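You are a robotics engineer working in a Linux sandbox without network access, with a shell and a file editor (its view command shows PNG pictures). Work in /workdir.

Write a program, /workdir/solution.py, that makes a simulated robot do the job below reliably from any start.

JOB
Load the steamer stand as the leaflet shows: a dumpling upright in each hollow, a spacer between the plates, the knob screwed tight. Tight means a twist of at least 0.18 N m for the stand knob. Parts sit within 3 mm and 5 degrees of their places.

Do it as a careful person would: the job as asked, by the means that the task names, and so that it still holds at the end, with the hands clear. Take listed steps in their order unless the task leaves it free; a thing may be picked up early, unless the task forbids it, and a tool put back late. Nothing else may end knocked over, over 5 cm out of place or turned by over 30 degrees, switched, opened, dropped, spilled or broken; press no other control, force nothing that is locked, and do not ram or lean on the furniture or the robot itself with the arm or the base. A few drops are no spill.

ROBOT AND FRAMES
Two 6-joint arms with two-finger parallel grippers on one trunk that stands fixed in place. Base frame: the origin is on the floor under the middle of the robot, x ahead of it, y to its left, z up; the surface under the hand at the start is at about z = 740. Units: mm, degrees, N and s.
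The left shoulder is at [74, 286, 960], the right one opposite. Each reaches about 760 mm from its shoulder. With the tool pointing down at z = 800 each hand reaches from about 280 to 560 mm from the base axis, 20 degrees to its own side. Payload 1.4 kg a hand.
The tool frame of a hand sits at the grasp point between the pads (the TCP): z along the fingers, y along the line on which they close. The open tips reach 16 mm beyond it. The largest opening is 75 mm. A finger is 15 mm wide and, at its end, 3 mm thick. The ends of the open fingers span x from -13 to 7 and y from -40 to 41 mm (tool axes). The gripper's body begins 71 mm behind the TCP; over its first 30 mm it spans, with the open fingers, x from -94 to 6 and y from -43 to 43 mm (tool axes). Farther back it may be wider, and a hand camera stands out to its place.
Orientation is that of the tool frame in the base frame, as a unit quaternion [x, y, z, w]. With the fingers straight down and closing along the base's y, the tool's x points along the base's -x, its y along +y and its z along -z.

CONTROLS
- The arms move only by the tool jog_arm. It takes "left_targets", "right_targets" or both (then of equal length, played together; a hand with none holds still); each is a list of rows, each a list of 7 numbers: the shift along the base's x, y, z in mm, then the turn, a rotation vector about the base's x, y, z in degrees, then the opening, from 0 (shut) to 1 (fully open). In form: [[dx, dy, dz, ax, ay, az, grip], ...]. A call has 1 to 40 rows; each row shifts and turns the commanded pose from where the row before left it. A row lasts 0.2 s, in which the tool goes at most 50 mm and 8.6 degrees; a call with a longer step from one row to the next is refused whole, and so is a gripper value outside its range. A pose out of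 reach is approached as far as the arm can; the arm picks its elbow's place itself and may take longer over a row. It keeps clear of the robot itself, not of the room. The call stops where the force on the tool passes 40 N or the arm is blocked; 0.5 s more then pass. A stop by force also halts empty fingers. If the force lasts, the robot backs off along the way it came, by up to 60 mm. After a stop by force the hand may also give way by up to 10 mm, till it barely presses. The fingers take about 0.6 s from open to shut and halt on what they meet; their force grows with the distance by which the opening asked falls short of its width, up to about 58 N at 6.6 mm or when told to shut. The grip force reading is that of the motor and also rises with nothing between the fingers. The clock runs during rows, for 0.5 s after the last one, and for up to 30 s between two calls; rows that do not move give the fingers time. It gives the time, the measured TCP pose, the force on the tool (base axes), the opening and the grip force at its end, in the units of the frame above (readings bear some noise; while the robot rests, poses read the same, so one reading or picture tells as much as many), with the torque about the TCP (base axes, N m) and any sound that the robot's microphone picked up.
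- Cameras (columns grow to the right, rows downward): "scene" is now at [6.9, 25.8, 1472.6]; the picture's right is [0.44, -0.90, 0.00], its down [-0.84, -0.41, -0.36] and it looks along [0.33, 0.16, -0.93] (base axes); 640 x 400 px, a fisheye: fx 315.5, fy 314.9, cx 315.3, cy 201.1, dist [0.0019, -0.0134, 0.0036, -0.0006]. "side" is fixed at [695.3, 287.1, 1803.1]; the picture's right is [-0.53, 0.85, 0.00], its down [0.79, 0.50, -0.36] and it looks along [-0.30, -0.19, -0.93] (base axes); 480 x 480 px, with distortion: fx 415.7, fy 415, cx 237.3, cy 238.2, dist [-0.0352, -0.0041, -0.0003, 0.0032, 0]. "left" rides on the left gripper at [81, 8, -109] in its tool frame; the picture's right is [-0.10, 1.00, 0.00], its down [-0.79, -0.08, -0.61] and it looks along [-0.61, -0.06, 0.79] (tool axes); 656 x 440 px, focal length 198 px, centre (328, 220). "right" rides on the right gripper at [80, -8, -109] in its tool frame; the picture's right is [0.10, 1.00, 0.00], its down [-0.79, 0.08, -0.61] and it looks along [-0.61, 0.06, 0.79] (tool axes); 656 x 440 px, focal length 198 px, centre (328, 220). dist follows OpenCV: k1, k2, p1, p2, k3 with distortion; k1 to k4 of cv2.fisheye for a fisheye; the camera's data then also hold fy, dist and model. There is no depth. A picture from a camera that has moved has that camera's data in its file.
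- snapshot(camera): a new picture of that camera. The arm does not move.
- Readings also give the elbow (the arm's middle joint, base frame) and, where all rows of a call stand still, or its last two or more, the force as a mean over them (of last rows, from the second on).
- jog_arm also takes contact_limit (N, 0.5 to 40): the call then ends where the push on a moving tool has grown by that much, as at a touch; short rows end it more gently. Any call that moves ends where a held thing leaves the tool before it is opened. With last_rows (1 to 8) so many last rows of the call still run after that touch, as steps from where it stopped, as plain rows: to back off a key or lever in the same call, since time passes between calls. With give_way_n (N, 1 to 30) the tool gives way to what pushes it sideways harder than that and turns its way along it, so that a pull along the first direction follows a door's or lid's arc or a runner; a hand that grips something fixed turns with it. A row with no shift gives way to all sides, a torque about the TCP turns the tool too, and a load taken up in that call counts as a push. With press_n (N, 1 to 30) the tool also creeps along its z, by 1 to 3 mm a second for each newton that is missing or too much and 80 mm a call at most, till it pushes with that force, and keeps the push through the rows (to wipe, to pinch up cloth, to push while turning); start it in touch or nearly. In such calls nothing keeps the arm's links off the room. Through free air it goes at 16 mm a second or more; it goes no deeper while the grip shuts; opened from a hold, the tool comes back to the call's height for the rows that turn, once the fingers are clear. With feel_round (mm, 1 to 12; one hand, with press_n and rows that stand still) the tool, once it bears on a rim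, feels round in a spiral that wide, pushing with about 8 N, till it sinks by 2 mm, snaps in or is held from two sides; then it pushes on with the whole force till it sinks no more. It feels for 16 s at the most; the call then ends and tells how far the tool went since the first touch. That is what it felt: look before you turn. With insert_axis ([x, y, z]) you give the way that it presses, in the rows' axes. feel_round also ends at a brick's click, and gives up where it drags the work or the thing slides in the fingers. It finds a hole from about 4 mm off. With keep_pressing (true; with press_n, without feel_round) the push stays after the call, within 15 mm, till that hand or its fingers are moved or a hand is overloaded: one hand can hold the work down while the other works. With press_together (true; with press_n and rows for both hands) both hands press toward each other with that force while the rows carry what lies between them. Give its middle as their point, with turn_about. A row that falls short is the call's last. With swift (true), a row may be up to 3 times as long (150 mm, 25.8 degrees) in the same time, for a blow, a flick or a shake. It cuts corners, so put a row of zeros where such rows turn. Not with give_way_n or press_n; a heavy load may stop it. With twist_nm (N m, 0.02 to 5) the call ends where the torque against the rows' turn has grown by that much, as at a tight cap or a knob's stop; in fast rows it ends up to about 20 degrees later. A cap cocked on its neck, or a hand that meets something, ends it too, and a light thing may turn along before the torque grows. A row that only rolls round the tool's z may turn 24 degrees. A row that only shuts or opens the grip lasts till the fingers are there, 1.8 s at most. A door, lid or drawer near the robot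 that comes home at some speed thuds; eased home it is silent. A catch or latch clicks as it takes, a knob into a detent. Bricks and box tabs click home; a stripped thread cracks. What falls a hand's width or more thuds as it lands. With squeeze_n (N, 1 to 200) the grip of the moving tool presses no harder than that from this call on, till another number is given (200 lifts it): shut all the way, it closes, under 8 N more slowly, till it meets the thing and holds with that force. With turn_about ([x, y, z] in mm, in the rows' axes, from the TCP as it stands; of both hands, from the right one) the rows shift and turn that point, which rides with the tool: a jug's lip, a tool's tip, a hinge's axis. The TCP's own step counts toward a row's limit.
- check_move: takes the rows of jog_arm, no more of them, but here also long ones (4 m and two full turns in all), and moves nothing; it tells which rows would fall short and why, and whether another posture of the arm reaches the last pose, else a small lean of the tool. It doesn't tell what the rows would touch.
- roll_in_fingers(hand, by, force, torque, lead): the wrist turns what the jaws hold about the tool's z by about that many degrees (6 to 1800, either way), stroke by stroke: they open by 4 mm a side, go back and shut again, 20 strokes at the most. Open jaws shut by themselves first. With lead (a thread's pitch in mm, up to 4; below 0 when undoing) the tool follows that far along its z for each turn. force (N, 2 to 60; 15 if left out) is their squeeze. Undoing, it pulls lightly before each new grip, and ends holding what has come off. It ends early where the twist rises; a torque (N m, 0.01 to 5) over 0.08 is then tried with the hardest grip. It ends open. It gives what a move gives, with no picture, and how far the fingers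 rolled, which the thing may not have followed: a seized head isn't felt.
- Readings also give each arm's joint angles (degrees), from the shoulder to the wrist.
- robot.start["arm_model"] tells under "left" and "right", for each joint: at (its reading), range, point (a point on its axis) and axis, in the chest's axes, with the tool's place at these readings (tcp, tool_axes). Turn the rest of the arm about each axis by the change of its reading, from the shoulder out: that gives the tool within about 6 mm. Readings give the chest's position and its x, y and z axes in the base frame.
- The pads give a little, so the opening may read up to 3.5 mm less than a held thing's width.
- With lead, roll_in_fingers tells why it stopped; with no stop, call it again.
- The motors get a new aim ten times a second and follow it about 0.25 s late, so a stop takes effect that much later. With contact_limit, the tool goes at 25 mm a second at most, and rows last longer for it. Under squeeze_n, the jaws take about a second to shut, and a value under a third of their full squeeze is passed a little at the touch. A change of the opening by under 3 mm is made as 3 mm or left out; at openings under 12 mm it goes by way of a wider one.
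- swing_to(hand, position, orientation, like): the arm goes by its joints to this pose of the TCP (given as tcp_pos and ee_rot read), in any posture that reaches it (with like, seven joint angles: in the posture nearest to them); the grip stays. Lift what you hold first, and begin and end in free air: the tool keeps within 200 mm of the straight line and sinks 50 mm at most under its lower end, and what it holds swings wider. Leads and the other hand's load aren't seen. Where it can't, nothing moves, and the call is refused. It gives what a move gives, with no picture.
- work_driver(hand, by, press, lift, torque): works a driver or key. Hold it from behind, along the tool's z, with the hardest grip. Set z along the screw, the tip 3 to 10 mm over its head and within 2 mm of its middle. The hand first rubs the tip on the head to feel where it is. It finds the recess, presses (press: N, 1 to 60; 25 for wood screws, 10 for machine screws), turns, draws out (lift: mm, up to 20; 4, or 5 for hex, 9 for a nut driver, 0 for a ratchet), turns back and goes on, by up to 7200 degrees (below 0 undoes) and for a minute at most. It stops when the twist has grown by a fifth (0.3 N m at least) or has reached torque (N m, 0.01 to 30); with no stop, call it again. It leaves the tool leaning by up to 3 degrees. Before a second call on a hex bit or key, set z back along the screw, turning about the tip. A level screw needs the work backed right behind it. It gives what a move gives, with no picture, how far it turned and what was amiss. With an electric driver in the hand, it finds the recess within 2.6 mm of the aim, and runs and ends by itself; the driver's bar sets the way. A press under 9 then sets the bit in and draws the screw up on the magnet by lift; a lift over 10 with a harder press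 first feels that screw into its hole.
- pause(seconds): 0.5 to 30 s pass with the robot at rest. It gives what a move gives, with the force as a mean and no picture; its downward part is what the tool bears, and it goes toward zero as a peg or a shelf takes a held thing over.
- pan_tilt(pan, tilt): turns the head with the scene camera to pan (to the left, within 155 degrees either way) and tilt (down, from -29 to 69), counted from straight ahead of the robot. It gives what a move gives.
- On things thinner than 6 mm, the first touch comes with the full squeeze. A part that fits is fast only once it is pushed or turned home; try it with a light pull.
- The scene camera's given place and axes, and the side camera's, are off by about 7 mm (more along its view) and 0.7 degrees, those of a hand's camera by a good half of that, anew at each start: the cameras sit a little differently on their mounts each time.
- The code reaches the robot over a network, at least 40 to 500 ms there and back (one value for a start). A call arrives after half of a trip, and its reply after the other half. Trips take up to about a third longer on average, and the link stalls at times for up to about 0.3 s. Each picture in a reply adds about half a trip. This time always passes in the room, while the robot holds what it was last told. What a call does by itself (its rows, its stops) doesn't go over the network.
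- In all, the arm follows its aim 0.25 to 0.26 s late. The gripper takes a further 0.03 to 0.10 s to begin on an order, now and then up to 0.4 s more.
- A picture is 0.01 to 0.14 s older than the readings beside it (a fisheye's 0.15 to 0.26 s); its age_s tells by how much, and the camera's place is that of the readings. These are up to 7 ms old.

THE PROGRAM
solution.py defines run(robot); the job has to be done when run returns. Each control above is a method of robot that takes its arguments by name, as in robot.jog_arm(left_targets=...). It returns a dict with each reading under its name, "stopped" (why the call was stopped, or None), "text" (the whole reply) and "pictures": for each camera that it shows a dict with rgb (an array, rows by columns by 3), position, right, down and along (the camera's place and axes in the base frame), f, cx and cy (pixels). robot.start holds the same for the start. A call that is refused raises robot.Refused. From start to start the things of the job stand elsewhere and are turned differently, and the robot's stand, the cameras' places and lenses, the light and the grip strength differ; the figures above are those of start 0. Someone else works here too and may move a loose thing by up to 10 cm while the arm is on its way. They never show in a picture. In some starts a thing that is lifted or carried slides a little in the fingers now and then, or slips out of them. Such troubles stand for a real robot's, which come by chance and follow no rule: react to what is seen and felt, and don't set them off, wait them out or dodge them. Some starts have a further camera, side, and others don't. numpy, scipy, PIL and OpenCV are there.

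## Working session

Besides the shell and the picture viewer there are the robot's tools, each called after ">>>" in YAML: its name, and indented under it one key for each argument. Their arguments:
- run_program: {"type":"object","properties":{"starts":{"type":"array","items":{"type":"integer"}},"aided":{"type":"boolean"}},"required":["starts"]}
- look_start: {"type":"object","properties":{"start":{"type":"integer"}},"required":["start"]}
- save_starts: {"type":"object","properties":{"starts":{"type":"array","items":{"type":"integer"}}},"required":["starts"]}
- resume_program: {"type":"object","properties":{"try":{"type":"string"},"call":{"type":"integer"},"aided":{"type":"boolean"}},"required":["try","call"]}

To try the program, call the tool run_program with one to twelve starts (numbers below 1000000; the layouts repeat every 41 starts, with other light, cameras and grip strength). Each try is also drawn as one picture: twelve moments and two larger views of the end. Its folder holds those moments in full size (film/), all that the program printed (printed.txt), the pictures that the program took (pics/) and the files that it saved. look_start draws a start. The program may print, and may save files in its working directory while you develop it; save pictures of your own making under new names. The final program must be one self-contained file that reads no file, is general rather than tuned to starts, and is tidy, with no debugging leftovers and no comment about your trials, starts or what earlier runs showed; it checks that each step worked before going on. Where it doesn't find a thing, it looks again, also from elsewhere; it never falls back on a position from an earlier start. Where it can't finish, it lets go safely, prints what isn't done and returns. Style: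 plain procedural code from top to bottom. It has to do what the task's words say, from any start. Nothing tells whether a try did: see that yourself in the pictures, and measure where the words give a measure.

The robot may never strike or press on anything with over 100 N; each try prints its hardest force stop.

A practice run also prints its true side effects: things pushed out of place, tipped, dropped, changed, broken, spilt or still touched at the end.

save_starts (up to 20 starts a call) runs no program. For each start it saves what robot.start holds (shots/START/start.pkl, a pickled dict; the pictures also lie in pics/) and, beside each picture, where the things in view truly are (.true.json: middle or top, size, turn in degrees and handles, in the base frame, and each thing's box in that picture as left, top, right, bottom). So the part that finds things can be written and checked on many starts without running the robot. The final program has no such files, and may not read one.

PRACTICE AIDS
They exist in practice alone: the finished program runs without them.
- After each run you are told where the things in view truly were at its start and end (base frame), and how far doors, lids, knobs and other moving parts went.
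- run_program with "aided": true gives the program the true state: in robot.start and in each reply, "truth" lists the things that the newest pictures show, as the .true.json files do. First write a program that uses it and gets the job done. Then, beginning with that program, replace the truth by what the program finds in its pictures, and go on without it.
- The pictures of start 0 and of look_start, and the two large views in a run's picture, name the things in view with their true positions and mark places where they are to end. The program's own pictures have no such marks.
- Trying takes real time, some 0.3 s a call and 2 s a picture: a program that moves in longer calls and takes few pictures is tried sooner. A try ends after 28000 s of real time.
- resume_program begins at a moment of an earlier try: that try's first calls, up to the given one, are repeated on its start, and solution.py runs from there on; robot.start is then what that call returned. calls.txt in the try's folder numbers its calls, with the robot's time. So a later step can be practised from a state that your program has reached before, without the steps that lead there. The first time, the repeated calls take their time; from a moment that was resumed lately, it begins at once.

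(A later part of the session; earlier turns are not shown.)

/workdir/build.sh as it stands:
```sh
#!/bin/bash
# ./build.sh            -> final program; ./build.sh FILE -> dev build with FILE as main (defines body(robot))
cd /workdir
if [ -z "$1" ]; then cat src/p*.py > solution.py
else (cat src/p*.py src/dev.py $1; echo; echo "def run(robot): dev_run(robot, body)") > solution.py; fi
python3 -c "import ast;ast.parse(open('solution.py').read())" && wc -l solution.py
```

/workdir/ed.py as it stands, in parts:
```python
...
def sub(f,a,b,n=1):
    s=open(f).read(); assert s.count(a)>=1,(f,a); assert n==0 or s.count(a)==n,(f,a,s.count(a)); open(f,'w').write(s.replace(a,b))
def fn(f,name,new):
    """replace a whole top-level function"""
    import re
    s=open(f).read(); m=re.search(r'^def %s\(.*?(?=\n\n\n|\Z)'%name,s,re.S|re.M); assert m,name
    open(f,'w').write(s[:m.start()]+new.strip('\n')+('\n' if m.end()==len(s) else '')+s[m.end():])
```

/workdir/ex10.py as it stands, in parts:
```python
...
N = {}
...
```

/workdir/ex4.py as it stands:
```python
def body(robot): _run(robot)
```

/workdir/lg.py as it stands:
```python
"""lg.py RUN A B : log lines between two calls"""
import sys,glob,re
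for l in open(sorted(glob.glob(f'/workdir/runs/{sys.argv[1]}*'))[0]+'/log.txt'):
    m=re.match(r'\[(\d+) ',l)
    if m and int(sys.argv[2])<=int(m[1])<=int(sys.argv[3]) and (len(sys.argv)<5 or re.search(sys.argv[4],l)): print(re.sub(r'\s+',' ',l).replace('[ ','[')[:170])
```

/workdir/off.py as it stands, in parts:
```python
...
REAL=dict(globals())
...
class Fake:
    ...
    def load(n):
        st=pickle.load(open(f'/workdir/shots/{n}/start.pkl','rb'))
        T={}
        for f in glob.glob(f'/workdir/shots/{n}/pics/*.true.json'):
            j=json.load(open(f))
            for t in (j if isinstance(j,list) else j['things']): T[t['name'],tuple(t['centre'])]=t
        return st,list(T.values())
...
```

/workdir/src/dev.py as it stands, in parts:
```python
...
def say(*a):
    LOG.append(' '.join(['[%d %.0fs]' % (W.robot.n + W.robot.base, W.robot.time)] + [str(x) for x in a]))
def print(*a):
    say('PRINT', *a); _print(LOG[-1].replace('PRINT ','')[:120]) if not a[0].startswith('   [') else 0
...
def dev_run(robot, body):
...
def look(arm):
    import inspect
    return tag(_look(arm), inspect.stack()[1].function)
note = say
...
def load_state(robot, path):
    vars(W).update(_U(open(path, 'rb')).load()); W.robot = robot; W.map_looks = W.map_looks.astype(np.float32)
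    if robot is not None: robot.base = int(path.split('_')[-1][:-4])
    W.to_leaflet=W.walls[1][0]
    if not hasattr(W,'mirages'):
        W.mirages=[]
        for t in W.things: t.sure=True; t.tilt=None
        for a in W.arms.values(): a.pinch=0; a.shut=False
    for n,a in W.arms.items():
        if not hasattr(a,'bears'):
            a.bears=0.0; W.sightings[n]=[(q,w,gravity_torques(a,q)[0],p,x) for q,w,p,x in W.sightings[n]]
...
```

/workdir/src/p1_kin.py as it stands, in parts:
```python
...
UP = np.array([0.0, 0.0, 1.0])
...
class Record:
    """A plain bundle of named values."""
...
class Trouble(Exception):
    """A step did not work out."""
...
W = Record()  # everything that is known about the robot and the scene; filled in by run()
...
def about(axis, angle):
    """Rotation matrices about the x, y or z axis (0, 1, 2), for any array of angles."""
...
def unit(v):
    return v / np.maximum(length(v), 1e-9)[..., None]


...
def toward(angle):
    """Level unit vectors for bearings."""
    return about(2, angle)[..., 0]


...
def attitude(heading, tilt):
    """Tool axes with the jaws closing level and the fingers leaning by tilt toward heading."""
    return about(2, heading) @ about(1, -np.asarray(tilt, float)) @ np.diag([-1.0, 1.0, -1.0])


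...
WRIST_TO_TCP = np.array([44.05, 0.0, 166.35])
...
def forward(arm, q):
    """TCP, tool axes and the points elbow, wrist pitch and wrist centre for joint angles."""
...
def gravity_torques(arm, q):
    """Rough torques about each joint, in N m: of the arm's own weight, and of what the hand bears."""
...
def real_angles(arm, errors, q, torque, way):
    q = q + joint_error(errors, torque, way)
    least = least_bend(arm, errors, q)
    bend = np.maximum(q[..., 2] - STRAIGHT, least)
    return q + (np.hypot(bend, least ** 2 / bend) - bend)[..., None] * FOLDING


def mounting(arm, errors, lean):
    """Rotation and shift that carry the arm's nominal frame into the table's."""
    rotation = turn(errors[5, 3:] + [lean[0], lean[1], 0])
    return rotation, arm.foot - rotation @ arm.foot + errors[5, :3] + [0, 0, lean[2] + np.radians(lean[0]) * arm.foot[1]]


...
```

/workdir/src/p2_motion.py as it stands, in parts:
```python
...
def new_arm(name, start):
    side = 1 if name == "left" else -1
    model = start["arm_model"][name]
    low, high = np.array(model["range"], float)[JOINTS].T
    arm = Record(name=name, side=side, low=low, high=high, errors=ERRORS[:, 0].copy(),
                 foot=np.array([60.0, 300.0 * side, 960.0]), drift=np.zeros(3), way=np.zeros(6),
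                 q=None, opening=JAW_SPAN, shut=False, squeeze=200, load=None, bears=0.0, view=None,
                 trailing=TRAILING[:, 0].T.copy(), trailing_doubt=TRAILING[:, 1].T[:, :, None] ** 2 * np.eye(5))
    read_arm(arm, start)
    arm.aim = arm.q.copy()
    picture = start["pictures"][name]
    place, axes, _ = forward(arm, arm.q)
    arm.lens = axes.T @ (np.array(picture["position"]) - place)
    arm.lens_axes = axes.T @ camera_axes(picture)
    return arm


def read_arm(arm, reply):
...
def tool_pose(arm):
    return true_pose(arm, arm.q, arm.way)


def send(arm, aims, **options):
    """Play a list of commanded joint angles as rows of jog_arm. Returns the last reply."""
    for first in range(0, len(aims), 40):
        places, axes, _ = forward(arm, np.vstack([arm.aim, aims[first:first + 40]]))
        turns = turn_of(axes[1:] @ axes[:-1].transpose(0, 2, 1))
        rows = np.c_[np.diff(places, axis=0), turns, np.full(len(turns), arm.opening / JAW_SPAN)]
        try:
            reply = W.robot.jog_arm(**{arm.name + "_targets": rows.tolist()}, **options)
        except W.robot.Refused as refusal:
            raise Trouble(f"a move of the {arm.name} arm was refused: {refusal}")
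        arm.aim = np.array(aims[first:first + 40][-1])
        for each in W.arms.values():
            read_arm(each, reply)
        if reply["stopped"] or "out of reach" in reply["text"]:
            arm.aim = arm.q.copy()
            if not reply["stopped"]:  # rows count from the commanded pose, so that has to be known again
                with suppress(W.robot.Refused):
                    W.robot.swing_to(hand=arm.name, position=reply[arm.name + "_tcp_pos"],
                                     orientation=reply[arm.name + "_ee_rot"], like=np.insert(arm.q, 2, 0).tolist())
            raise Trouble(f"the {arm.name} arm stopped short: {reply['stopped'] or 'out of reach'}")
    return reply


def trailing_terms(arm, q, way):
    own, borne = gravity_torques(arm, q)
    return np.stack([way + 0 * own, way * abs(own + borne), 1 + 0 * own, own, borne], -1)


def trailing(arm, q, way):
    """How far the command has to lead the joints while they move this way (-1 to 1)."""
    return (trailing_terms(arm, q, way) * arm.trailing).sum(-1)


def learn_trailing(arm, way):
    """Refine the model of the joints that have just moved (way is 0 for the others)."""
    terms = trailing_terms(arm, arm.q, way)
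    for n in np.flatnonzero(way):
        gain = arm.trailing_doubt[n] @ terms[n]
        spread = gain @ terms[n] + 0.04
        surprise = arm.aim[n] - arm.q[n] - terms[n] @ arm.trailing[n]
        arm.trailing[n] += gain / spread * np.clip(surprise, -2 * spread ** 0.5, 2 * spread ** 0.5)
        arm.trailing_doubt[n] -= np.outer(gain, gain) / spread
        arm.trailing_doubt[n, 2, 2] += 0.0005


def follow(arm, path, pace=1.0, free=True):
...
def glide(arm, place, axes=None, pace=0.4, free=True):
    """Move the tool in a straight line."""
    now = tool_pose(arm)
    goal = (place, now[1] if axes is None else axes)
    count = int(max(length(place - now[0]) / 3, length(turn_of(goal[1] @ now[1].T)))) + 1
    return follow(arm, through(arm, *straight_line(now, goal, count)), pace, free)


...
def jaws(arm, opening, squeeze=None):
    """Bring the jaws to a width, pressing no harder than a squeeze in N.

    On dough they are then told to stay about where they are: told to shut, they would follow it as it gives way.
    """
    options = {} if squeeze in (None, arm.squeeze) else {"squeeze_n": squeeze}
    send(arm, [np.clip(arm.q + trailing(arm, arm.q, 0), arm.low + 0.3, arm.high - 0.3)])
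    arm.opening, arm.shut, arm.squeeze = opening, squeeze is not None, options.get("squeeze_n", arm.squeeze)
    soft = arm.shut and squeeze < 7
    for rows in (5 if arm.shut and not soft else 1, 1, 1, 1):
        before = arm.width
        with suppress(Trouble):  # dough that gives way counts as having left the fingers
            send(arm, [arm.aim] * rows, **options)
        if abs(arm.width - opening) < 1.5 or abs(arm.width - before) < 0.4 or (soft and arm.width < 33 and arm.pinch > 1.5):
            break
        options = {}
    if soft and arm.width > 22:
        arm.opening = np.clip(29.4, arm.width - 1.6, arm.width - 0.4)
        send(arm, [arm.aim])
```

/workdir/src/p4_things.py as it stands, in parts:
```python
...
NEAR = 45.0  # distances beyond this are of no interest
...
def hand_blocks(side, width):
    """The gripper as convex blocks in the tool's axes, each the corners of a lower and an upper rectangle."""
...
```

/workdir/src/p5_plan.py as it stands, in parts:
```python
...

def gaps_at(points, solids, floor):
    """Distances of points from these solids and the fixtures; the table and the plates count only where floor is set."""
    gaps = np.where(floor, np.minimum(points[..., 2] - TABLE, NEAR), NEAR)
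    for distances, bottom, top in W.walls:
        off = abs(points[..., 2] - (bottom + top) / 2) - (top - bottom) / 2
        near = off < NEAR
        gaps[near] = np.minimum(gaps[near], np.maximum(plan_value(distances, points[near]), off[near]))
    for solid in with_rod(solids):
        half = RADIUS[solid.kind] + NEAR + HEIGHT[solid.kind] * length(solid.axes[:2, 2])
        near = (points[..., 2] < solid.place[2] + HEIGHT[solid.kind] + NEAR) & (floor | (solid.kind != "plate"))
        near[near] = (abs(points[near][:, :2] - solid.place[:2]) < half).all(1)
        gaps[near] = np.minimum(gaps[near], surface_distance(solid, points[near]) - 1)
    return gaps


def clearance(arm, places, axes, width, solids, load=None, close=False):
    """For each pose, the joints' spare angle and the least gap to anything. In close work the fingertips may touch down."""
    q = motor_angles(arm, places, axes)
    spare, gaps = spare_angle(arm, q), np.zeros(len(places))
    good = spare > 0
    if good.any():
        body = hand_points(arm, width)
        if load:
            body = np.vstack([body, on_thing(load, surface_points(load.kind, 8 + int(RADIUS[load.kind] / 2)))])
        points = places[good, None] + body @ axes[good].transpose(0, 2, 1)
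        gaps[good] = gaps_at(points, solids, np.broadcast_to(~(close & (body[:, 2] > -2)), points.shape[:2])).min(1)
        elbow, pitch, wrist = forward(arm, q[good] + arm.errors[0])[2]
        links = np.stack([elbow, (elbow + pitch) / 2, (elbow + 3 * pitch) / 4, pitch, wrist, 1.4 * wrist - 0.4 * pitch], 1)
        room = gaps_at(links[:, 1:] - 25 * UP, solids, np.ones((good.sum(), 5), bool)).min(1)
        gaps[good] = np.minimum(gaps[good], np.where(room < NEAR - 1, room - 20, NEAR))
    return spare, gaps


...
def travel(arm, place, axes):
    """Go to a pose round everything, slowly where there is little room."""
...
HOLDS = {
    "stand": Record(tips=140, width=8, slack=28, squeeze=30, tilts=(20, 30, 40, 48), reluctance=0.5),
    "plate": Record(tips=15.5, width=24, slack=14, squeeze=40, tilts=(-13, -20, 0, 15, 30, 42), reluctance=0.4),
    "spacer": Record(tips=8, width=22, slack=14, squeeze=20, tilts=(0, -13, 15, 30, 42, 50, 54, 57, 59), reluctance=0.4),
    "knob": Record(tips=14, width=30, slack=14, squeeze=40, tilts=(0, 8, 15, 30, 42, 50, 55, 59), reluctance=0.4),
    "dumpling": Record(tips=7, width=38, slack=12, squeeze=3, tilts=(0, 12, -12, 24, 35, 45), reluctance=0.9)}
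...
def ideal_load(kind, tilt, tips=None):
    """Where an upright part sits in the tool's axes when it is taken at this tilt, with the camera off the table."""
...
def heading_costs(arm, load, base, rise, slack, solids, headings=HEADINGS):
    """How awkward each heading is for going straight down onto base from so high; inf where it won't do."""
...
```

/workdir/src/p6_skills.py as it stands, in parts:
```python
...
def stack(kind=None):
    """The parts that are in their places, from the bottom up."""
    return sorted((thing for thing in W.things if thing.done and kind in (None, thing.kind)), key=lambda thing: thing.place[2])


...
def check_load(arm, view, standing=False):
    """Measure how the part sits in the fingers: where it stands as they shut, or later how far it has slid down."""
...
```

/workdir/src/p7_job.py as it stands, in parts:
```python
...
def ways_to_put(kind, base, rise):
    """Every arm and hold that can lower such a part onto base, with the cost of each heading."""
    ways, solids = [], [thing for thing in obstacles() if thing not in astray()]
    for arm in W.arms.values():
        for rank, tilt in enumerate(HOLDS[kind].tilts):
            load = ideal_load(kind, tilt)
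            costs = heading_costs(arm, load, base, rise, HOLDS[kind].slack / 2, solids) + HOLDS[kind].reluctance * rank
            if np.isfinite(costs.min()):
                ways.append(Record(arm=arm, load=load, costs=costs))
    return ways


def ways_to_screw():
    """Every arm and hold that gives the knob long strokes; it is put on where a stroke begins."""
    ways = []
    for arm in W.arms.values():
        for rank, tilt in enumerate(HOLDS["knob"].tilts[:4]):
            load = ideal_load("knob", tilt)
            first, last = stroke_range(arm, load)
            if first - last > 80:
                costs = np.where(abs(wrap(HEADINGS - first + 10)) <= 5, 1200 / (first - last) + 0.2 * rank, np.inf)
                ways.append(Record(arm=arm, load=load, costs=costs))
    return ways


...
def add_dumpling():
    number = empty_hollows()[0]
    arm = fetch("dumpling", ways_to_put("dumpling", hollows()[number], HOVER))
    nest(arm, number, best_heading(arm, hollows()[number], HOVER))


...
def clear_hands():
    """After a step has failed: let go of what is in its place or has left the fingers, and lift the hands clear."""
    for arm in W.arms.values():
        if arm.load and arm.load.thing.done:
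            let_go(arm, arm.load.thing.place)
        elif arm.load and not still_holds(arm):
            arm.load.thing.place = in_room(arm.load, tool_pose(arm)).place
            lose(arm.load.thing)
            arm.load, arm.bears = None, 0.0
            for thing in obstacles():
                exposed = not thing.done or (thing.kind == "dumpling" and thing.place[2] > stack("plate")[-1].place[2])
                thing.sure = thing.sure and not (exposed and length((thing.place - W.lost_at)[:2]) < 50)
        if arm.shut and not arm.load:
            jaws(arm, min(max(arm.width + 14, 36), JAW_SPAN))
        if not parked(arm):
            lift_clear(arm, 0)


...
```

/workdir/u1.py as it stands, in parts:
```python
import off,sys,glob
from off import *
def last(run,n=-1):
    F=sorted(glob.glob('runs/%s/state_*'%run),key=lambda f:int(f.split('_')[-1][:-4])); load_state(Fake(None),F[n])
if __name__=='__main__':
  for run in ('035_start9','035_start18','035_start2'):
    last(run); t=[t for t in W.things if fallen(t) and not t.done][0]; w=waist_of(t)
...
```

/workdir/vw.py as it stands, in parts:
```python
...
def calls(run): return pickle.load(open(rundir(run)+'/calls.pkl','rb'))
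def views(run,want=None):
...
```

```bash
cd /workdir; python3 - <<'E'
import pickle,glob,numpy as np
for f in sorted(glob.glob('runs/03[0-6]*/calls.pkl')):
    C=pickle.load(open(f,'rb'))
    out=[]
    for n,(k,kw,r) in enumerate(C):
        if k=='jog_arm' and r!='refused' and r['stopped'] and 'left the tool' in r['stopped']:
            h='left' if 'left_targets' in kw else 'right'; R=np.array(kw[h+'_targets'])
            if abs(R[:,:6]).sum()>1e-3: out.append('%d:%s/%d a%.1f w%.1f f%.1f'%(n,r['stopped'].split()[3],len(R),R[-1,6]*75,r[h+'_width'],r[h+'_finger_force']))
    if out: print(f[5:-10],' | '.join(out[:9]))
E
```

```text
030_start10 336:1/5 a30.9 w30.8 f0.3 | 498:4/4 a30.4 w30.0 f5.2 | 693:4/4 a30.1 w30.5 f0.1 | 791:4/4 a30.9 w30.8 f4.4
030_start16 938:4/4 a31.6 w29.2 f0.0 | 1121:4/4 a30.9 w30.3 f4.7
030_start7 1340:2/5 a31.4 w31.7 f4.3
031_start11 358:1/6 a30.8 w30.0 f4.8
031_start16 601:5/5 a27.8 w27.5 f5.2 | 1056:1/1 a24.1 w24.1 f0.0
031_start5 499:1/1 a30.7 w30.7 f2.5
032_start11 216:24/28 a30.0 w30.8 f0.0 | 396:20/28 a30.2 w29.8 f0.0
032_start16 310:7/8 a31.6 w32.0 f4.3 | 602:8/8 a30.5 w30.3 f0.3 | 846:8/8 a31.6 w32.6 f0.5 | 1113:8/8 a30.5 w31.3 f0.0
032_start4 178:7/8 a30.8 w30.9 f0.0
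032_start5 117:8/8 a31.4 w29.2 f5.6 | 640:15/28 a31.4 w31.8 f3.4 | 655:8/8 a31.4 w32.2 f0.0 | 669:8/8 a30.7 w28.9 f0.0 | 1138:8/8 a29.4 w28.9 f0.1
032_start57 985:8/8 a31.2 w32.2 f0.1 | 1032:8/8 a30.8 w30.0 f2.3
033_start11 200:8/8 a31.6 w31.2 f0.0 | 514:7/8 a0.0 w0.0 f7.2 | 626:12/38 a30.8 w30.8 f0.1 | 1077:11/38 a30.2 w30.4 f3.1 | 1473:8/8 a31.0 w29.6 f0.1
033_start16 916:36/36 a31.2 w31.6 f3.7 | 986:7/8 a30.5 w29.2 f3.1 | 1489:27/36 a30.9 w31.3 f3.6 | 1822:12/37 a0.0 w15.0 f0.1
033_start46 177:19/37 a30.4 w30.0 f0.1 | 536:9/37 a31.2 w31.4 f4.0 | 560:8/8 a31.0 w30.2 f5.8 | 1487:9/36 a30.4 w31.4 f0.1
033_start5 237:8/8 a31.0 w31.1 f3.5 | 531:7/8 a0.0 w18.5 f0.1 | 605:19/37 a0.0 w0.0 f0.0 | 1223:7/36 a30.7 w31.1 f3.4 | 1449:8/8 a0.0 w24.8 f0.0 | 1664:7/8 a30.7 w31.1 f3.3
033_start57 340:9/36 a30.7 w30.7 f0.0 | 624:8/36 a0.0 w13.7 f0.2 | 751:8/8 a31.6 w32.5 f0.0 | 841:8/8 a31.1 w29.4 f0.1 | 992:8/8 a0.0 w14.0 f0.1 | 1199:8/8 a30.9 w31.5 f3.6 | 1550:8/8 a0.0 w14.8 f0.2 | 1726:8/8 a30.3 w31.3 f0.1
035_start2 628:8/8 a0.0 w0.0 f0.0
036_start14 367:2/6 a31.1 w31.3 f4.4 | 368:3/3 a31.1 w31.3 f4.7 | 369:3/3 a31.1 w31.3 f4.4 | 370:3/3 a31.1 w31.3 f4.3 | 371:3/3 a31.1 w31.3 f4.8 | 372:3/3 a31.1 w31.3 f4.4 | 373:3/3 a31.1 w31.3 f4.2 | 374:3/3 a31.1 w31.3 f4.3 | 375:3/3 a31.1 w31.3 f4.3
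036_start19 163:8/8 a30.4 w29.6 f3.4 | 1204:5/7 a0.0 w0.0 f28.8
036_start2 458:6/40 a0.0 w0.0 f0.1 | 603:9/24 a30.7 w30.7 f0.0
036_start21 262:7/35 a30.4 w29.1 f6.0
```

```bash
cd /workdir; ./build.sh ex4.py; cat off.py | head -40; python3 - <<'E' 2>&1 | tail -40
from u1 import *
import pickle
F=sorted(glob.glob('runs/036_start18/state_*'),key=lambda f:int(f.split('_')[-1][:-4])); print([f.split('_')[-1] for f in F])
load_state(Fake(None),[f for f in F if f.endswith('_467.pkl')][0])
C=pickle.load(open('runs/036_start18/calls.pkl','rb'))
arm=W.arms['right']; print('stand',W.stand.place,[(t.kind,t.place) for t in stack()][-3:])
for n in list(range(455,482))+list(range(508,531)):
    k,kw,r=C[n]
    if k!='jog_arm': continue
    read_arm(arm,r); p,a=tool_pose(arm); e,pi,w=forward(arm,arm.q+arm.errors[0])[2]
    print(n,'leant' in r['text'],p.round(),'pitch',(pi-W.stand.place).round(),'wrist',(w-W.stand.place).round(), arm.q.round())
E
```

```text
2478 solution.py
"""offline planner test: python3 off.py STATE.pkl ... | layout numbers (perfect motion, no vision)"""
import sys,glob,time,traceback,json,pickle
src=''.join(open(f).read() for f in sorted(glob.glob('/workdir/src/p*.py')))+open('/workdir/src/dev.py').read()
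exec(compile(src,'solution.py','exec'))
REAL=dict(globals())
QUIET='-q' in sys.argv
print=_print
def note(*a):
    if a[0] in ('SHIFT','UPRIGHT') or (a[0] in ('FETCH','KNOB') and not QUIET): print('  ',len(stack()),*a)
def checkpoint(): pass
def vs_truth(t): return ''
ROWS=[0]
def send(arm,aims,**o):
    ROWS[0]+=len(aims)+2.5
    arm.aim=np.array(aims[-1]); arm.q=arm.aim.copy(); arm.force=np.zeros(3); arm.torque=np.array([0,0,max(.05,(W.turned-2000)*.014)])
def trailing(arm,q,way): return 1e-6*np.asarray(way,float)+0*q
def learn_trailing(*a): pass
def come_down(arm,place,axes,*a): glide(arm,place+14*UP,axes); glide(arm,place,axes,.15); return np.zeros(3)
def jaws(arm,opening,squeeze=None):
    arm.opening=opening; arm.width=opening or HOLDS[KIND[0]].width; arm.pinch=4; ROWS[0]+=7; return arm.width
KIND=[None]
_take=take
def take(arm,thing,*a): KIND[0]=thing.kind; return _take(arm,thing,*a)
def look(arm):
    v=Record(camera=arm.name,rgb=np.zeros((440,656,3),'f4'),lens={},focal=np.array([198.,198]),centre=np.array([327.5,219.5]),tool=tool_pose(arm),width=arm.width,doubt=0)
    v.place,v.axes=lens_pose(arm,arm.errors,*v.tool); arm.view=v; return v
def spot(*a): return True
def spot_stand(*a): return True
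def check_load(*a,**k): pass
def fit_pleats(v,d,*a,**k): return d,1.
def fit_outline_(v,d,*a,**k): return d,1,1
class Fake:
    n=base=time=0; truth=[]
    def __init__(s,start): s.start=start
def layout(n):
    """things and fixtures from a saved start; parts hidden by the arms come from start 0, shifted"""
    def load(n):
        st=pickle.load(open(f'/workdir/shots/{n}/start.pkl','rb'))
        T={}
        for f in glob.glob(f'/workdir/shots/{n}/pics/*.true.json'):
462 True [408. -95. 778.] pitch [ -14. -106.  216.] wrist [ -30. -126.  147.] [ 51.  60.  76.  59. 124. -57.]
463 True [415. -86. 774.] pitch [ -7. -98. 212.] wrist [ -23. -118.  143.] [ 51.  62.  72.  60. 124. -57.]
464 True [406. -96. 777.] pitch [ -17. -107.  214.] wrist [ -33. -127.  145.] [ 51.  59.  78.  57. 124. -56.]
465 True [415. -87. 773.] pitch [  -6. -101.  211.] wrist [ -22. -120.  141.] [ 51.  62.  72.  60. 124. -57.]
466 True [405. -97. 775.] pitch [ -18. -110.  213.] wrist [ -34. -129.  144.] [ 51.  59.  79.  56. 124. -57.]
467 True [412. -88. 773.] pitch [ -11. -102.  211.] wrist [ -27. -122.  141.] [ 51.  61.  74.  59. 124. -57.]
468 True [411. -91. 780.] pitch [ -11. -104.  218.] wrist [ -27. -124.  149.] [ 51.  60.  75.  59. 124. -58.]
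469 False [ 410. -109.  810.] pitch [  -2. -117.  244.] wrist [ -21. -138.  176.] [ 49.  56.  76.  64. 124. -59.]
471 False [ 410. -109.  780.] pitch [  -9. -118.  214.] wrist [ -27. -138.  145.] [ 50.  59.  79.  58. 125. -58.]
472 False [ 416. -104.  773.] pitch [  -0. -115.  208.] wrist [ -18. -135.  139.] [ 49.  61.  75.  59. 124. -59.]
473 False [ 410. -111.  778.] pitch [ -11. -121.  213.] wrist [ -28. -140.  144.] [ 49.  58.  80.  56. 125. -58.]
474 True [ 415. -104.  772.] pitch [  -3. -114.  207.] wrist [ -21. -134.  138.] [ 49.  61.  76.  58. 124. -59.]
475 True [ 408. -112.  777.] pitch [ -13. -122.  213.] wrist [ -29. -141.  143.] [ 50.  58.  81.  56. 125. -58.]
476 True [ 412. -105.  772.] pitch [  -5. -116.  207.] wrist [ -23. -136.  138.] [ 49.  60.  77.  58. 124. -59.]
477 True [ 407. -113.  776.] pitch [ -15. -124.  212.] wrist [ -32. -143.  142.] [ 50.  57.  82.  55. 125. -58.]
478 True [ 413. -107.  769.] pitch [  -4. -119.  205.] wrist [ -21. -139.  136.] [ 49.  60.  78.  57. 124. -59.]
479 True [ 414. -106.  771.] pitch [  -3. -119.  207.] wrist [ -20. -138.  137.] [ 49.  60.  77.  57. 124. -59.]
480 False [ 415. -107.  771.] pitch [  -3. -119.  207.] wrist [ -20. -139.  137.] [ 49.  60.  78.  57. 124. -59.]
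481 False [ 414. -110.  815.] pitch [  -2. -122.  251.] wrist [ -19. -141.  182.] [ 49.  55.  77.  63. 124. -60.]
508 False [ 396. -107.  807.] pitch [  10. -101.  235.] wrist [ -14. -128.  170.] [ 49.  62.  67.  74. 120. -48.]
510 False [ 398. -105.  781.] pitch [   4. -105.  214.] wrist [ -17. -129.  147.] [ 49.  63.  71.  67. 121. -47.]
511 True [405. -96. 777.] pitch [ 12. -97. 212.] wrist [  -8. -121.  145.] [ 49.  65.  65.  69. 120. -49.]
512 True [ 397. -106.  779.] pitch [   1. -108.  216.] wrist [ -19. -131.  149.] [ 49.  61.  73.  65. 121. -48.]
513 True [403. -98. 776.] pitch [ 10. -99. 211.] wrist [ -11. -123.  144.] [ 49.  65.  67.  67. 120. -48.]
514 True [ 395. -108.  779.] pitch [   0. -108.  214.] wrist [ -20. -132.  147.] [ 49.  61.  73.  65. 121. -47.]
515 True [403. -97. 775.] pitch [  10. -100.  211.] wrist [ -11. -124.  143.] [ 49.  65.  67.  67. 120. -48.]
516 True [ 393. -109.  777.] pitch [  -2. -110.  214.] wrist [ -22. -134.  146.] [ 49.  61.  74.  63. 121. -47.]
517 True [401. -99. 773.] pitch [   7. -103.  210.] wrist [ -13. -126.  143.] [ 49.  64.  69.  66. 120. -48.]
518 True [ 391. -111.  776.] pitch [  -5. -114.  213.] wrist [ -25. -137.  145.] [ 50.  60.  76.  62. 121. -47.]
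519 True [ 399. -100.  773.] pitch [   6. -104.  209.] wrist [ -14. -128.  142.] [ 49.  64.  70.  66. 120. -48.]
520 True [ 398. -104.  783.] pitch [   8. -106.  218.] wrist [ -14. -130.  151.] [ 49.  62.  70.  67. 120. -48.]
521 False [ 411. -105.  808.] pitch [  -4. -111.  242.] wrist [ -23. -133.  174.] [ 50.  57.  75.  65. 124. -59.]
523 False [ 410. -106.  779.] pitch [ -10. -115.  213.] wrist [ -27. -135.  144.] [ 50.  59.  78.  58. 125. -58.]
524 True [ 416. -102.  773.] pitch [  -2. -113.  208.] wrist [ -19. -133.  139.] [ 49.  61.  75.  59. 124. -59.]
525 False [ 409. -107.  779.] pitch [ -13. -118.  215.] wrist [ -29. -137.  146.] [ 50.  58.  80.  57. 125. -58.]
526 True [ 416. -101.  772.] pitch [  -2. -112.  208.] wrist [ -19. -132.  139.] [ 49.  61.  75.  58. 124. -58.]
527 True [ 406. -110.  777.] pitch [ -16. -121.  213.] wrist [ -32. -140.  144.] [ 50.  58.  81.  55. 125. -58.]
528 True [ 413. -104.  771.] pitch [  -4. -116.  207.] wrist [ -21. -135.  137.] [ 49.  61.  77.  57. 124. -59.]
529 True [ 406. -111.  775.] pitch [ -14. -121.  210.] wrist [ -31. -140.  141.] [ 50.  58.  81.  56. 125. -57.]
530 True [ 412. -103.  770.] pitch [  -7. -116.  206.] wrist [ -24. -135.  137.] [ 50.  60.  77.  57. 124. -58.]
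```

```bash
cd /workdir; cat ex4.py; cat build.sh; cat > ex11.py <<'E'
def body(robot):
    load_state(robot,'/workdir/runs/036_start18/state_06_467.pkl')
    r=robot.snapshot(camera='scene')
    try: robot.snapshot(camera='side')
    except Exception as e: say(e)
    arm=W.arms['left']
    for place,h,t in [((300,260,930),-55,55),((470,300,930),-95,55),((250,130,900),-25,50)]:
        try:
            travel(arm,np.array(place,float),attitude(h,t)); look(arm)
        except Trouble as e: say(e)
def run(robot): dev_run(robot,body)
E
ls runs/036_start18/*467*; ./build.sh ex11.py
```

```text
def body(robot): _run(robot)
#!/bin/bash
# ./build.sh            -> final program; ./build.sh FILE -> dev build with FILE as main (defines body(robot))
cd /workdir
if [ -z "$1" ]; then cat src/p*.py > solution.py
else (cat src/p*.py src/dev.py $1; echo; echo "def run(robot): dev_run(robot, body)") > solution.py; fi
python3 -c "import ast;ast.parse(open('solution.py').read())" && wc -l solution.py
runs/036_start18/state_09_467.pkl
2488 solution.py
```

```bash
cd /workdir; sed -i 's/state_06_467/state_09_467/' ex11.py; ./build.sh ex11.py
```

```text
2488 solution.py
```

>>> resume_program:
  try: "036_start18"
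  call: 467
  aided: true

```text
start 18: the program ran to its end; ended at 1077 s after 6 calls; force stops 0; side effects: steam dumpling is still touched; steam plate is still touched; picture: runs/037_start18/film.png
truly, at the start (base frame, mm): steamer stand middle [497.0, 171.0, 824.0], turned 48.0 degrees; steamer plate middle [399.0, 363.0, 754.0], turned -89.0 degrees; rice dumpling middle [352.0, 11.0, 764.0], turned -90.0 degrees; rice dumpling middle [351.0, -57.0, 764.0], turned -53.0 degrees; rice dumpling middle [351.0, -125.0, 764.0], turned -16.0 degrees; rice dumpling middle [351.0, -193.0, 764.0], turned 21.0 degrees; brass spacer middle [616.0, 102.0, 752.0], turned -100.0 degrees; steamer plate middle [418.0, 591.0, 754.0], turned -83.0 degrees; rice dumpling middle [420.0, 11.0, 764.0], turned -53.0 degrees; rice dumpling middle [419.0, -57.0, 764.0], turned -16.0 degrees; rice dumpling middle [419.0, -125.0, 764.0], turned 21.0 degrees; rice dumpling middle [419.0, -193.0, 764.0], turned 58.0 degrees; brass spacer middle [646.0, 48.0, 752.0], turned -121.0 degrees; steamer plate middle [568.0, 465.0, 754.0], turned -50.0 degrees; rice dumpling middle [488.0, 11.0, 764.0], turned -16.0 degrees; rice dumpling middle [487.0, -57.0, 764.0], turned 21.0 degrees
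truly, at the end (base frame, mm): steamer stand middle [368.0, 159.0, 824.0], turned 48.0 degrees; steamer plate middle [367.0, 159.0, 776.0], turned -114.0 degrees; rice dumpling middle [386.0, 111.0, 785.0], turned 86.0 degrees; rice dumpling middle [350.0, 205.0, 785.0], turned 27.0 degrees; rice dumpling middle [413.0, 182.0, 837.0], turned 11.0 degrees; rice dumpling middle [351.0, -193.0, 764.0], turned 21.0 degrees; steamer plate middle [418.0, 591.0, 754.0], turned -83.0 degrees; rice dumpling middle [415.0, 176.0, 785.0], turned 134.0 degrees; rice dumpling middle [321.0, 141.0, 785.0], turned -85.0 degrees; rice dumpling middle [424.0, -111.0, 772.0], turned -9.0 degrees; rice dumpling middle [419.0, -193.0, 764.0], turned 58.0 degrees; brass spacer middle [646.0, 48.0, 752.0], turned -121.0 degrees; steamer plate middle [368.0, 159.0, 829.0], turned -107.0 degrees; rice dumpling middle [488.0, 11.0, 764.0], turned -16.0 degrees; rice dumpling middle [487.0, -57.0, 764.0], turned 21.0 degrees; rice dumpling middle [487.0, -125.0, 764.0], turned 58.0 degrees
real 15 cpu 2
```

```bash
cd /workdir; ls runs/037_start18/pics; cat runs/037_start18/log.txt; python3 - <<'E'
from PIL import Image
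import glob
F=sorted(glob.glob('runs/037_start18/pics/*.png')); F=[f for f in F if not f.split('/')[-1].startswith('000')]
print(F)
ims=[Image.open(f).convert('RGB') for f in F[-4:]]
S=Image.new('RGB',(1312,900))
for i,im in enumerate(ims): S.paste(im,((i%2)*656,(i//2)*450))
S.save('v/a.png')
E
```

```text
523_scene.json
523_scene.png
524_side.json
524_side.png
526_left.json
526_left.png
528_left.json
528_left.png
[470 1068s] PRINT    [3] the right forearm leant on something, up to 7 N
[471 1068s] the left arm cannot reach [470. 300. 930.]
[472 1076s] PRINT    [5] the right forearm leant on something, up to 7 N
['runs/037_start18/pics/523_scene.png', 'runs/037_start18/pics/524_side.png', 'runs/037_start18/pics/526_left.png', 'runs/037_start18/pics/528_left.png']
```

View /workdir/v/a.png

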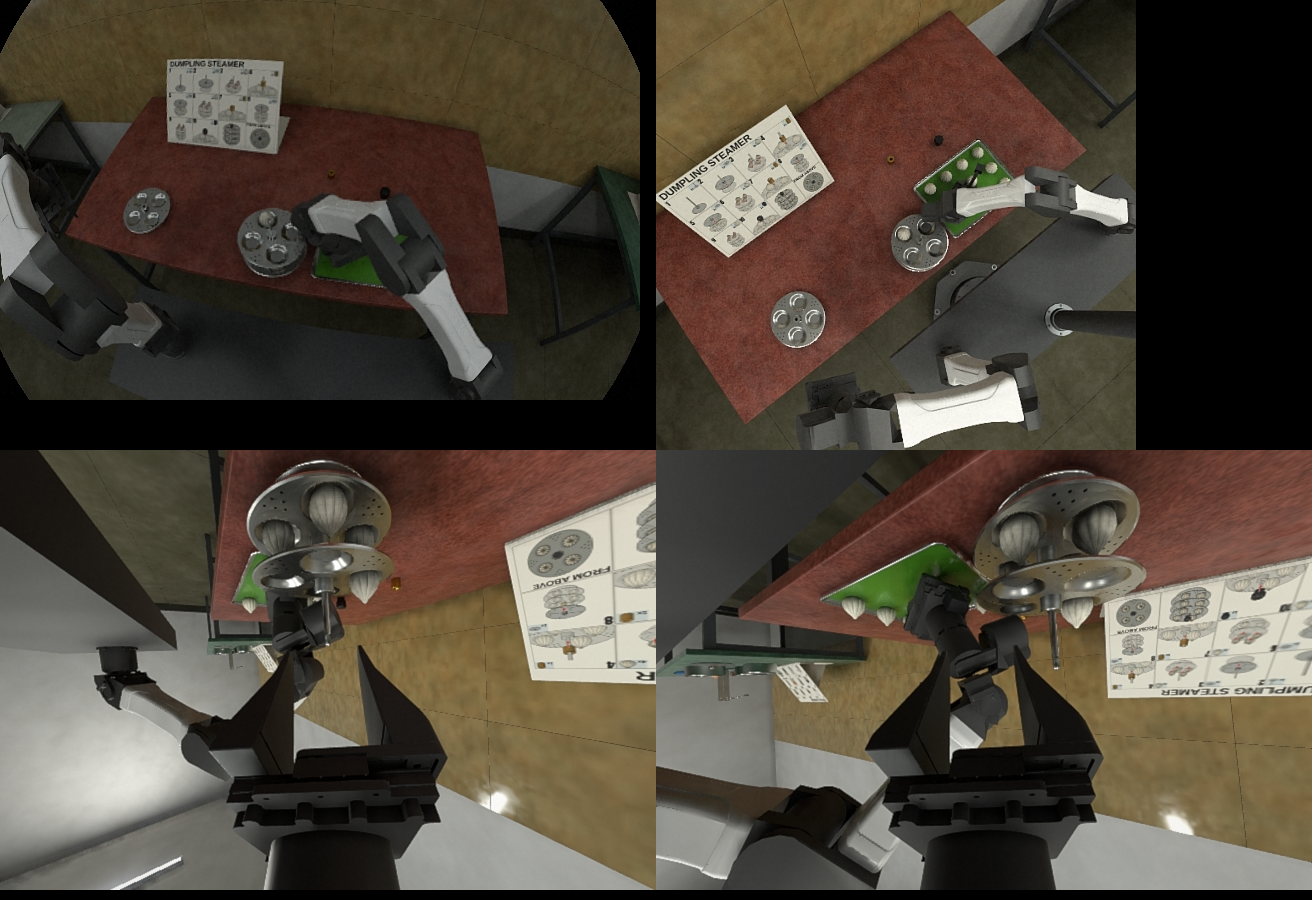

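```bash
cd /workdir; cat > t1.py <<'E'
from u1 import *
import pickle
from PIL import Image
load_state(Fake(None),'runs/036_start18/state_09_467.pkl')
C=pickle.load(open('runs/037_start18/calls.pkl','rb')); Vs=pickle.load(open('runs/037_start18/views.pkl','rb'))
arm=W.arms['right']; read_arm(arm,C[3][2])
q=real_angles(arm,arm.errors,arm.q,sum(gravity_torques(arm,arm.q)),arm.way); rot,sh=mounting(arm,arm.errors,W.lean)
p,a,(e,pi,w)=forward(arm,q); e,pi,w=[x@rot.T+sh for x in (e,pi,w)]
X=unit(w-pi); Y=rot@about(2,-arm.side*q[0])[:,1]; Z=np.cross(X,Y); print(X,Y,Z,w)
out=[]
for v,f in zip(Vs,('526_left','528_left')):
    V=Record(**v); im=np.array(Image.open(f'runs/037_start18/pics/{f}.png').convert('RGB')); s=4
    c=REAL['project'](V,w[None])[0]; x0,y0=int(c[0]-85),int(c[1]-85)
    im=cv2.resize(np.uint8(255*(im[y0:y0+170,x0:x0+170]/255.)**.6),None,fx=s,fy=s,interpolation=cv2.INTER_CUBIC)
    def line(P,col):
        u=(REAL['project'](V,np.array(P))-[x0,y0]+.5)*s; cv2.polylines(im,[u.round().astype(np.int32)],False,col,1)
    line([e,pi,w,w+100*Z],(255,0,0))
    th=np.radians(np.arange(0,361,15))[:,None]
    for h in (40,85): line(w+h*Z+30*(np.cos(th)*X+np.sin(th)*Y),(0,255,0))
    for h in (-30,30): line(pi+h*Y+30*(np.cos(th)*X+np.sin(th)*Z),(0,255,255))
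    pl=stack('plate')[-1]; line(pl.place+12*UP+84*toward(np.arange(0,361,10.)),(255,255,0))
    tp=tool_pose(arm)
    for b in hand_blocks(-1,31)[5:]:
        for r in b: line(tp[0]+np.vstack([r,r[:1]])@tp[1].T,(255,0,255))
    out.append(im)
Image.fromarray(np.hstack(out)).save('v/a.png')
E
python3 t1.py 2>&1 | tail
```

```text
[-0.2  -0.27 -0.94] [-0.77  0.63 -0.02] [ 0.6   0.73 -0.34] [359.05  40.49 874.38]
```

View /workdir/v/a.png

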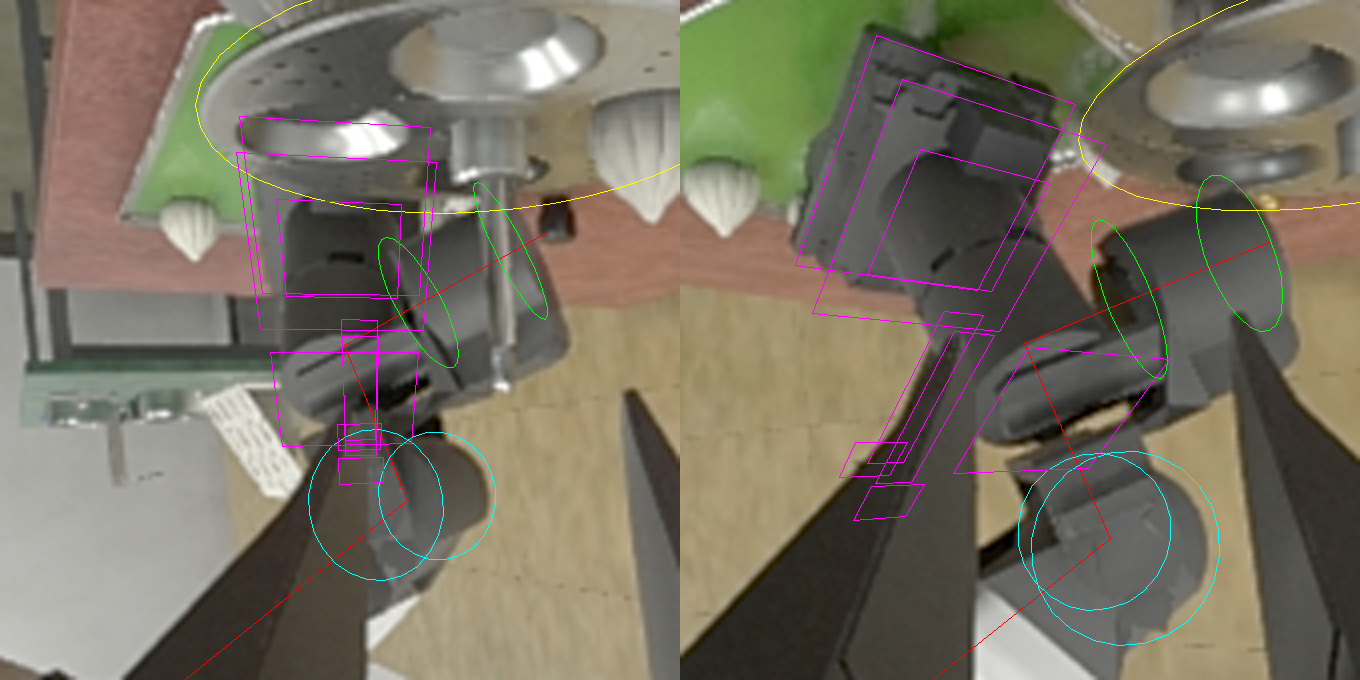

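```bash
cd /workdir; cat ed.py; cat > e1.py <<'E'
from ed import *
sub(p5,'''def gaps_at(points''','''def arm_points(arm, q, wrist_place):
    """Points 13 mm under the surface of the forearm and the two wrist motors."""
    elbow, pitch, wrist = (point[:, None] for point in forward(arm, q + arm.errors[0])[2])
    along, across = unit(wrist - pitch), toward(90 - arm.side * q[:, :1])
    out = np.cross(along, across)
    cosine, sine = 19 * toward(np.arange(0, 360, 45.0)).T[:2, :, None]
    forearm = [pitch + share * (elbow - pitch) + cosine * across + sine * np.cross(unit(pitch - elbow), across) for share in np.arange(1, 8) / 12]
    motors = [pitch + aside * across + cosine * along + sine * out for aside in (-22, 0, 22)]
    motors += [wrist + far * out + cosine * along + sine * across for far in (52, 68, 84)]
    return np.hstack(forearm + motors) + wrist_place[:, None] - wrist


def gaps_at(points''')
sub(p5,'''        elbow, pitch, wrist = forward(arm, q[good] + arm.errors[0])[2]
        links = np.stack([elbow, (elbow + pitch) / 2, (elbow + 3 * pitch) / 4, pitch, wrist, 1.4 * wrist - 0.4 * pitch], 1)
        room = gaps_at(links[:, 1:] - 25 * UP, solids, np.ones((good.sum(), 5), bool)).min(1)
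        gaps[good] = np.minimum(gaps[good], np.where(room < NEAR - 1, room - 20, NEAR))
''','''        links = arm_points(arm, q[good], places[good] - axes[good] @ WRIST_TO_TCP)
        room = gaps_at(links, solids, np.ones(links.shape[:2], bool)).min(1)
        gaps[good] = np.minimum(gaps[good], np.where(room < NEAR - 1.5, room - 17, NEAR))
''')
sub(p2,'''            raise Trouble(f"the {arm.name} arm stopped short: {reply['stopped'] or 'out of reach'}")
''','''            arm.slips += "left the tool" in (reply["stopped"] or "")
            raise Trouble(f"the {arm.name} arm stopped short: {reply['stopped'] or 'out of reach'}")
        if "leant on" in reply["text"]:
            raise Trouble(f"the {arm.name} arm has brushed against something")
''')
sub(p2,"load=None, bears=0.0, view=None,","load=None, bears=0.0, slips=0, view=None,")
sub(p2,'''    arm.opening, arm.shut, arm.squeeze = opening,''','''    arm.opening, arm.shut, arm.squeeze = opening,''')
sub(p2,'''        send(arm, [arm.aim])''','''        send(arm, [arm.aim])
    arm.slips = 0''')
fn(p2,'learn_trailing','''def learn_trailing(arm, way):
    """Refine the model of the joints that have just moved (way is 0 for the others), unless something held them back."""
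    terms = trailing_terms(arm, arm.q, way)
    gains = np.einsum("nij,nj->ni", arm.trailing_doubt, terms)
    spreads, surprises = (gains * terms).sum(1) + 0.04, arm.aim - arm.q - trailing(arm, arm.q, way)
    held_back = (way != 0) & (surprises ** 2 > 25 * spreads)
    if held_back.any(): note("HELD BACK", surprises, way)
    for n in np.flatnonzero(way * (not held_back.any())):
        arm.trailing[n] += gains[n] / spreads[n] * np.clip(surprises[n], -2 * spreads[n] ** 0.5, 2 * spreads[n] ** 0.5)
        arm.trailing_doubt[n] -= np.outer(gains[n], gains[n]) / spreads[n]
    arm.trailing_doubt[:, 2, 2] += 0.0005 * (way != 0) + 0.005 * held_back
''')
sub(p7,'''        if arm.shut and not arm.load:
''','''        elif arm.load and arm.slips > 1:
            jaws(arm, 0, HOLDS[arm.load.kind].squeeze)
        if arm.shut and not arm.load:
''')
sub(p7,'''        for rank, tilt in enumerate(HOLDS[kind].tilts):
            load = ideal_load(kind, tilt)
            costs = heading_costs(arm, load, base, rise''','''        for rank, tilt in enumerate(tilt for tilt in HOLDS[kind].tilts if tilt <= 45):
            load = ideal_load(kind, tilt)
            costs = heading_costs(arm, load, base, rise''')
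sub(p7,'HOLDS["knob"].tilts[:4]','HOLDS["knob"].tilts[:3]')
sub('src/dev.py',"    W.to_leaflet=W.walls[1][0]\n","    W.to_leaflet=W.walls[1][0]\n    for a in W.arms.values(): a.slips=getattr(a,'slips',0)\n")
E
python3 e1.py; cat > ex11.py <<'E'
def body(robot):
    load_state(robot,'/workdir/runs/036_start14/state_05_367.pkl')
    arm=W.arms['right']
    for n in range(3):
        try:
            clear_hands(); glide(arm,tool_pose(arm)[0]+10*UP); say('ok',arm.width,arm.pinch,arm.opening); check_load(arm,look(arm))
        except Trouble as e: say(e)
    add_dumpling()
E
./build.sh ex11.py
```

```text
p1,p2,p3,p4,p5,p6,p7=['/workdir/src/'+x for x in 'p1_kin.py p2_motion.py p3_calib.py p4_things.py p5_plan.py p6_skills.py p7_job.py'.split()]
def sub(f,a,b,n=1):
    s=open(f).read(); assert s.count(a)>=1,(f,a); assert n==0 or s.count(a)==n,(f,a,s.count(a)); open(f,'w').write(s.replace(a,b))
def fn(f,name,new):
    """replace a whole top-level function"""
    import re
    s=open(f).read(); m=re.search(r'^def %s\(.*?(?=\n\n\n|\Z)'%name,s,re.S|re.M); assert m,name
    open(f,'w').write(s[:m.start()]+new.strip('\n')+('\n' if m.end()==len(s) else '')+s[m.end():])
2504 solution.py
```

>>> resume_program:
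  try: "036_start14"
  call: 367
  aided: true

```text
start 14: the program ran to its end; ended at 750 s after 4 calls; force stops 0; side effects: steam dumpling is still touched; picture: runs/038_start14/film.png
truly, at the start (base frame, mm): steamer stand middle [606.0, 183.0, 824.0], turned -116.0 degrees; steamer plate middle [446.0, 365.0, 754.0], turned -90.0 degrees; rice dumpling middle [414.0, -33.0, 764.0], turned -96.0 degrees; rice dumpling middle [407.0, -101.0, 764.0], turned -59.0 degrees; rice dumpling middle [400.0, -169.0, 764.0], turned -22.0 degrees; rice dumpling middle [393.0, -236.0, 764.0], turned 15.0 degrees; brass spacer middle [575.0, 42.0, 752.0], turned -100.0 degrees; steamer plate middle [446.0, 565.0, 754.0], turned -70.0 degrees; rice dumpling middle [482.0, -41.0, 764.0], turned -59.0 degrees; rice dumpling middle [475.0, -108.0, 764.0], turned -22.0 degrees; rice dumpling middle [467.0, -176.0, 764.0], turned 15.0 degrees; rice dumpling middle [460.0, -244.0, 764.0], turned 52.0 degrees; brass spacer middle [697.0, 22.0, 752.0], turned -54.0 degrees; steamer plate middle [620.0, 462.0, 754.0], turned -52.0 degrees; rice dumpling middle [550.0, -48.0, 764.0], turned -22.0 degrees; rice dumpling middle [542.0, -116.0, 764.0], turned 15.0 degrees
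truly, at the end (base frame, mm): steamer stand middle [400.0, 167.0, 824.0], turned -126.0 degrees; steamer plate middle [399.0, 166.0, 776.0], turned -111.0 degrees; rice dumpling middle [446.0, 187.0, 785.0], turned -176.0 degrees; rice dumpling middle [355.0, 147.0, 785.0], turned 125.0 degrees; rice dumpling middle [400.0, -169.0, 764.0], turned -22.0 degrees; rice dumpling middle [393.0, -236.0, 764.0], turned 15.0 degrees; brass spacer middle [575.0, 42.0, 752.0], turned -100.0 degrees; steamer plate middle [446.0, 565.0, 754.0], turned -70.0 degrees; rice dumpling middle [381.0, 213.0, 785.0], turned 122.0 degrees; rice dumpling middle [420.0, 121.0, 826.0], turned 48.0 degrees; rice dumpling middle [467.0, -176.0, 764.0], turned 15.0 degrees; rice dumpling middle [460.0, -244.0, 764.0], turned 52.0 degrees; brass spacer middle [697.0, 22.0, 752.0], turned -54.0 degrees; steamer plate middle [620.0, 462.0, 754.0], turned -52.0 degrees; rice dumpling middle [550.0, -48.0, 764.0], turned -22.0 degrees; rice dumpling middle [542.0, -116.0, 764.0], turned 15.0 degrees
~~~~~~^^^^^^^^^^^^^^^^^^^^^^^^^^^^^^^^^^^^^^^^^^^^^^^^^^^^^^^^^^^^^^^^^^^^^^^^^^^^^^^^^^^^^^^^^^
  File "solution.py", line 338, in follow
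    reply = send(arm, within_row_limits(arm, np.vstack([aims, aims[-1]])))
  File "solution.py", line 290, in send
    raise Trouble(f"the {arm.name} arm stopped short: {reply['stopped'] or 'out of reach'}")
<run_path>.Trouble: the right arm stopped short: stopped in row 2 (right hand): the held thing left the tool; the commanded pose is now the measured one

real 3 cpu 0
```

```bash
cd /workdir; python3 lg.py 038_start14 0 999
```

```text
[368 746s] PRINT [1] stopped in row 2 (right hand): the held thing left the tool; the commanded pose is now the measured one 
[368 746s] the right arm stopped short: stopped in row 2 (right hand): the held thing left the tool; the commanded pose is now the measured one 
[369 747s] PRINT [2] stopped in row 3 (right hand): the held thing left the tool; the commanded pose is now the measured one 
[369 747s] the right arm stopped short: stopped in row 3 (right hand): the held thing left the tool; the commanded pose is now the measured one 
[370 748s] PRINT [3] stopped in row 1 (right hand): the held thing left the tool; the commanded pose is now the measured one 
[370 748s] the right arm stopped short: stopped in row 1 (right hand): the held thing left the tool; the commanded pose is now the measured one 
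[371 750s] PRINT [4] stopped in row 2 (right hand): the held thing left the tool; the commanded pose is now the measured one 
```

```bash
cd /workdir; cat > e1.py <<'E'
from ed import *
fn(p2,'jaws','''def jaws(arm, opening, squeeze=None):
    """Bring the jaws to a width, pressing no harder than a squeeze in N.

    On dough they are then told to stay about where they are: told to shut, they would follow it as it gives way.
    """
    def hold_still(rows, **options):
        with suppress(Trouble):  # dough that gives way counts as having left the fingers
            send(arm, [np.clip(arm.q + trailing(arm, arm.q, 0), arm.low + 0.3, arm.high - 0.3)] * rows, **options)

    options = {} if squeeze in (None, arm.squeeze) else {"squeeze_n": squeeze}
    hold_still(1)
    arm.opening, arm.shut, arm.squeeze = opening, squeeze is not None, options.get("squeeze_n", arm.squeeze)
    soft = arm.shut and squeeze < 7
    for rows in (5 if arm.shut and not soft else 1, 1, 1, 1):
        before = arm.width
        hold_still(rows, **options)
        if abs(arm.width - opening) < 1.5 or abs(arm.width - before) < 0.4 or (soft and arm.width < 33 and arm.pinch > 1.5):
            break
        options = {}
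    if soft and arm.width > 22:
        arm.opening = np.clip(29.4, arm.width - 1.6, arm.width - 0.4)
        hold_still(1)
    arm.slips = 0
''')
E
python3 e1.py; sed -n '/^def jaws/,$p' src/p2_motion.py | tail -3; ./build.sh ex11.py
```

```text
        arm.opening = np.clip(29.4, arm.width - 1.6, arm.width - 0.4)
        hold_still(1)
    arm.slips = 0
2507 solution.py
```

```bash
cd /workdir; cat > e1.py <<'E'
from ed import *
sub(p2,'''            send(arm, [np.clip(arm.q + trailing(arm, arm.q, 0), arm.low + 0.3, arm.high - 0.3)] * rows, **options)

''','''            send(arm, [at_rest] * rows, **options)

    at_rest = np.clip(arm.q + trailing(arm, arm.q, 0), arm.low + 0.3, arm.high - 0.3)
''')
E
python3 e1.py; ./build.sh ex11.py
```

```text
2508 solution.py
```

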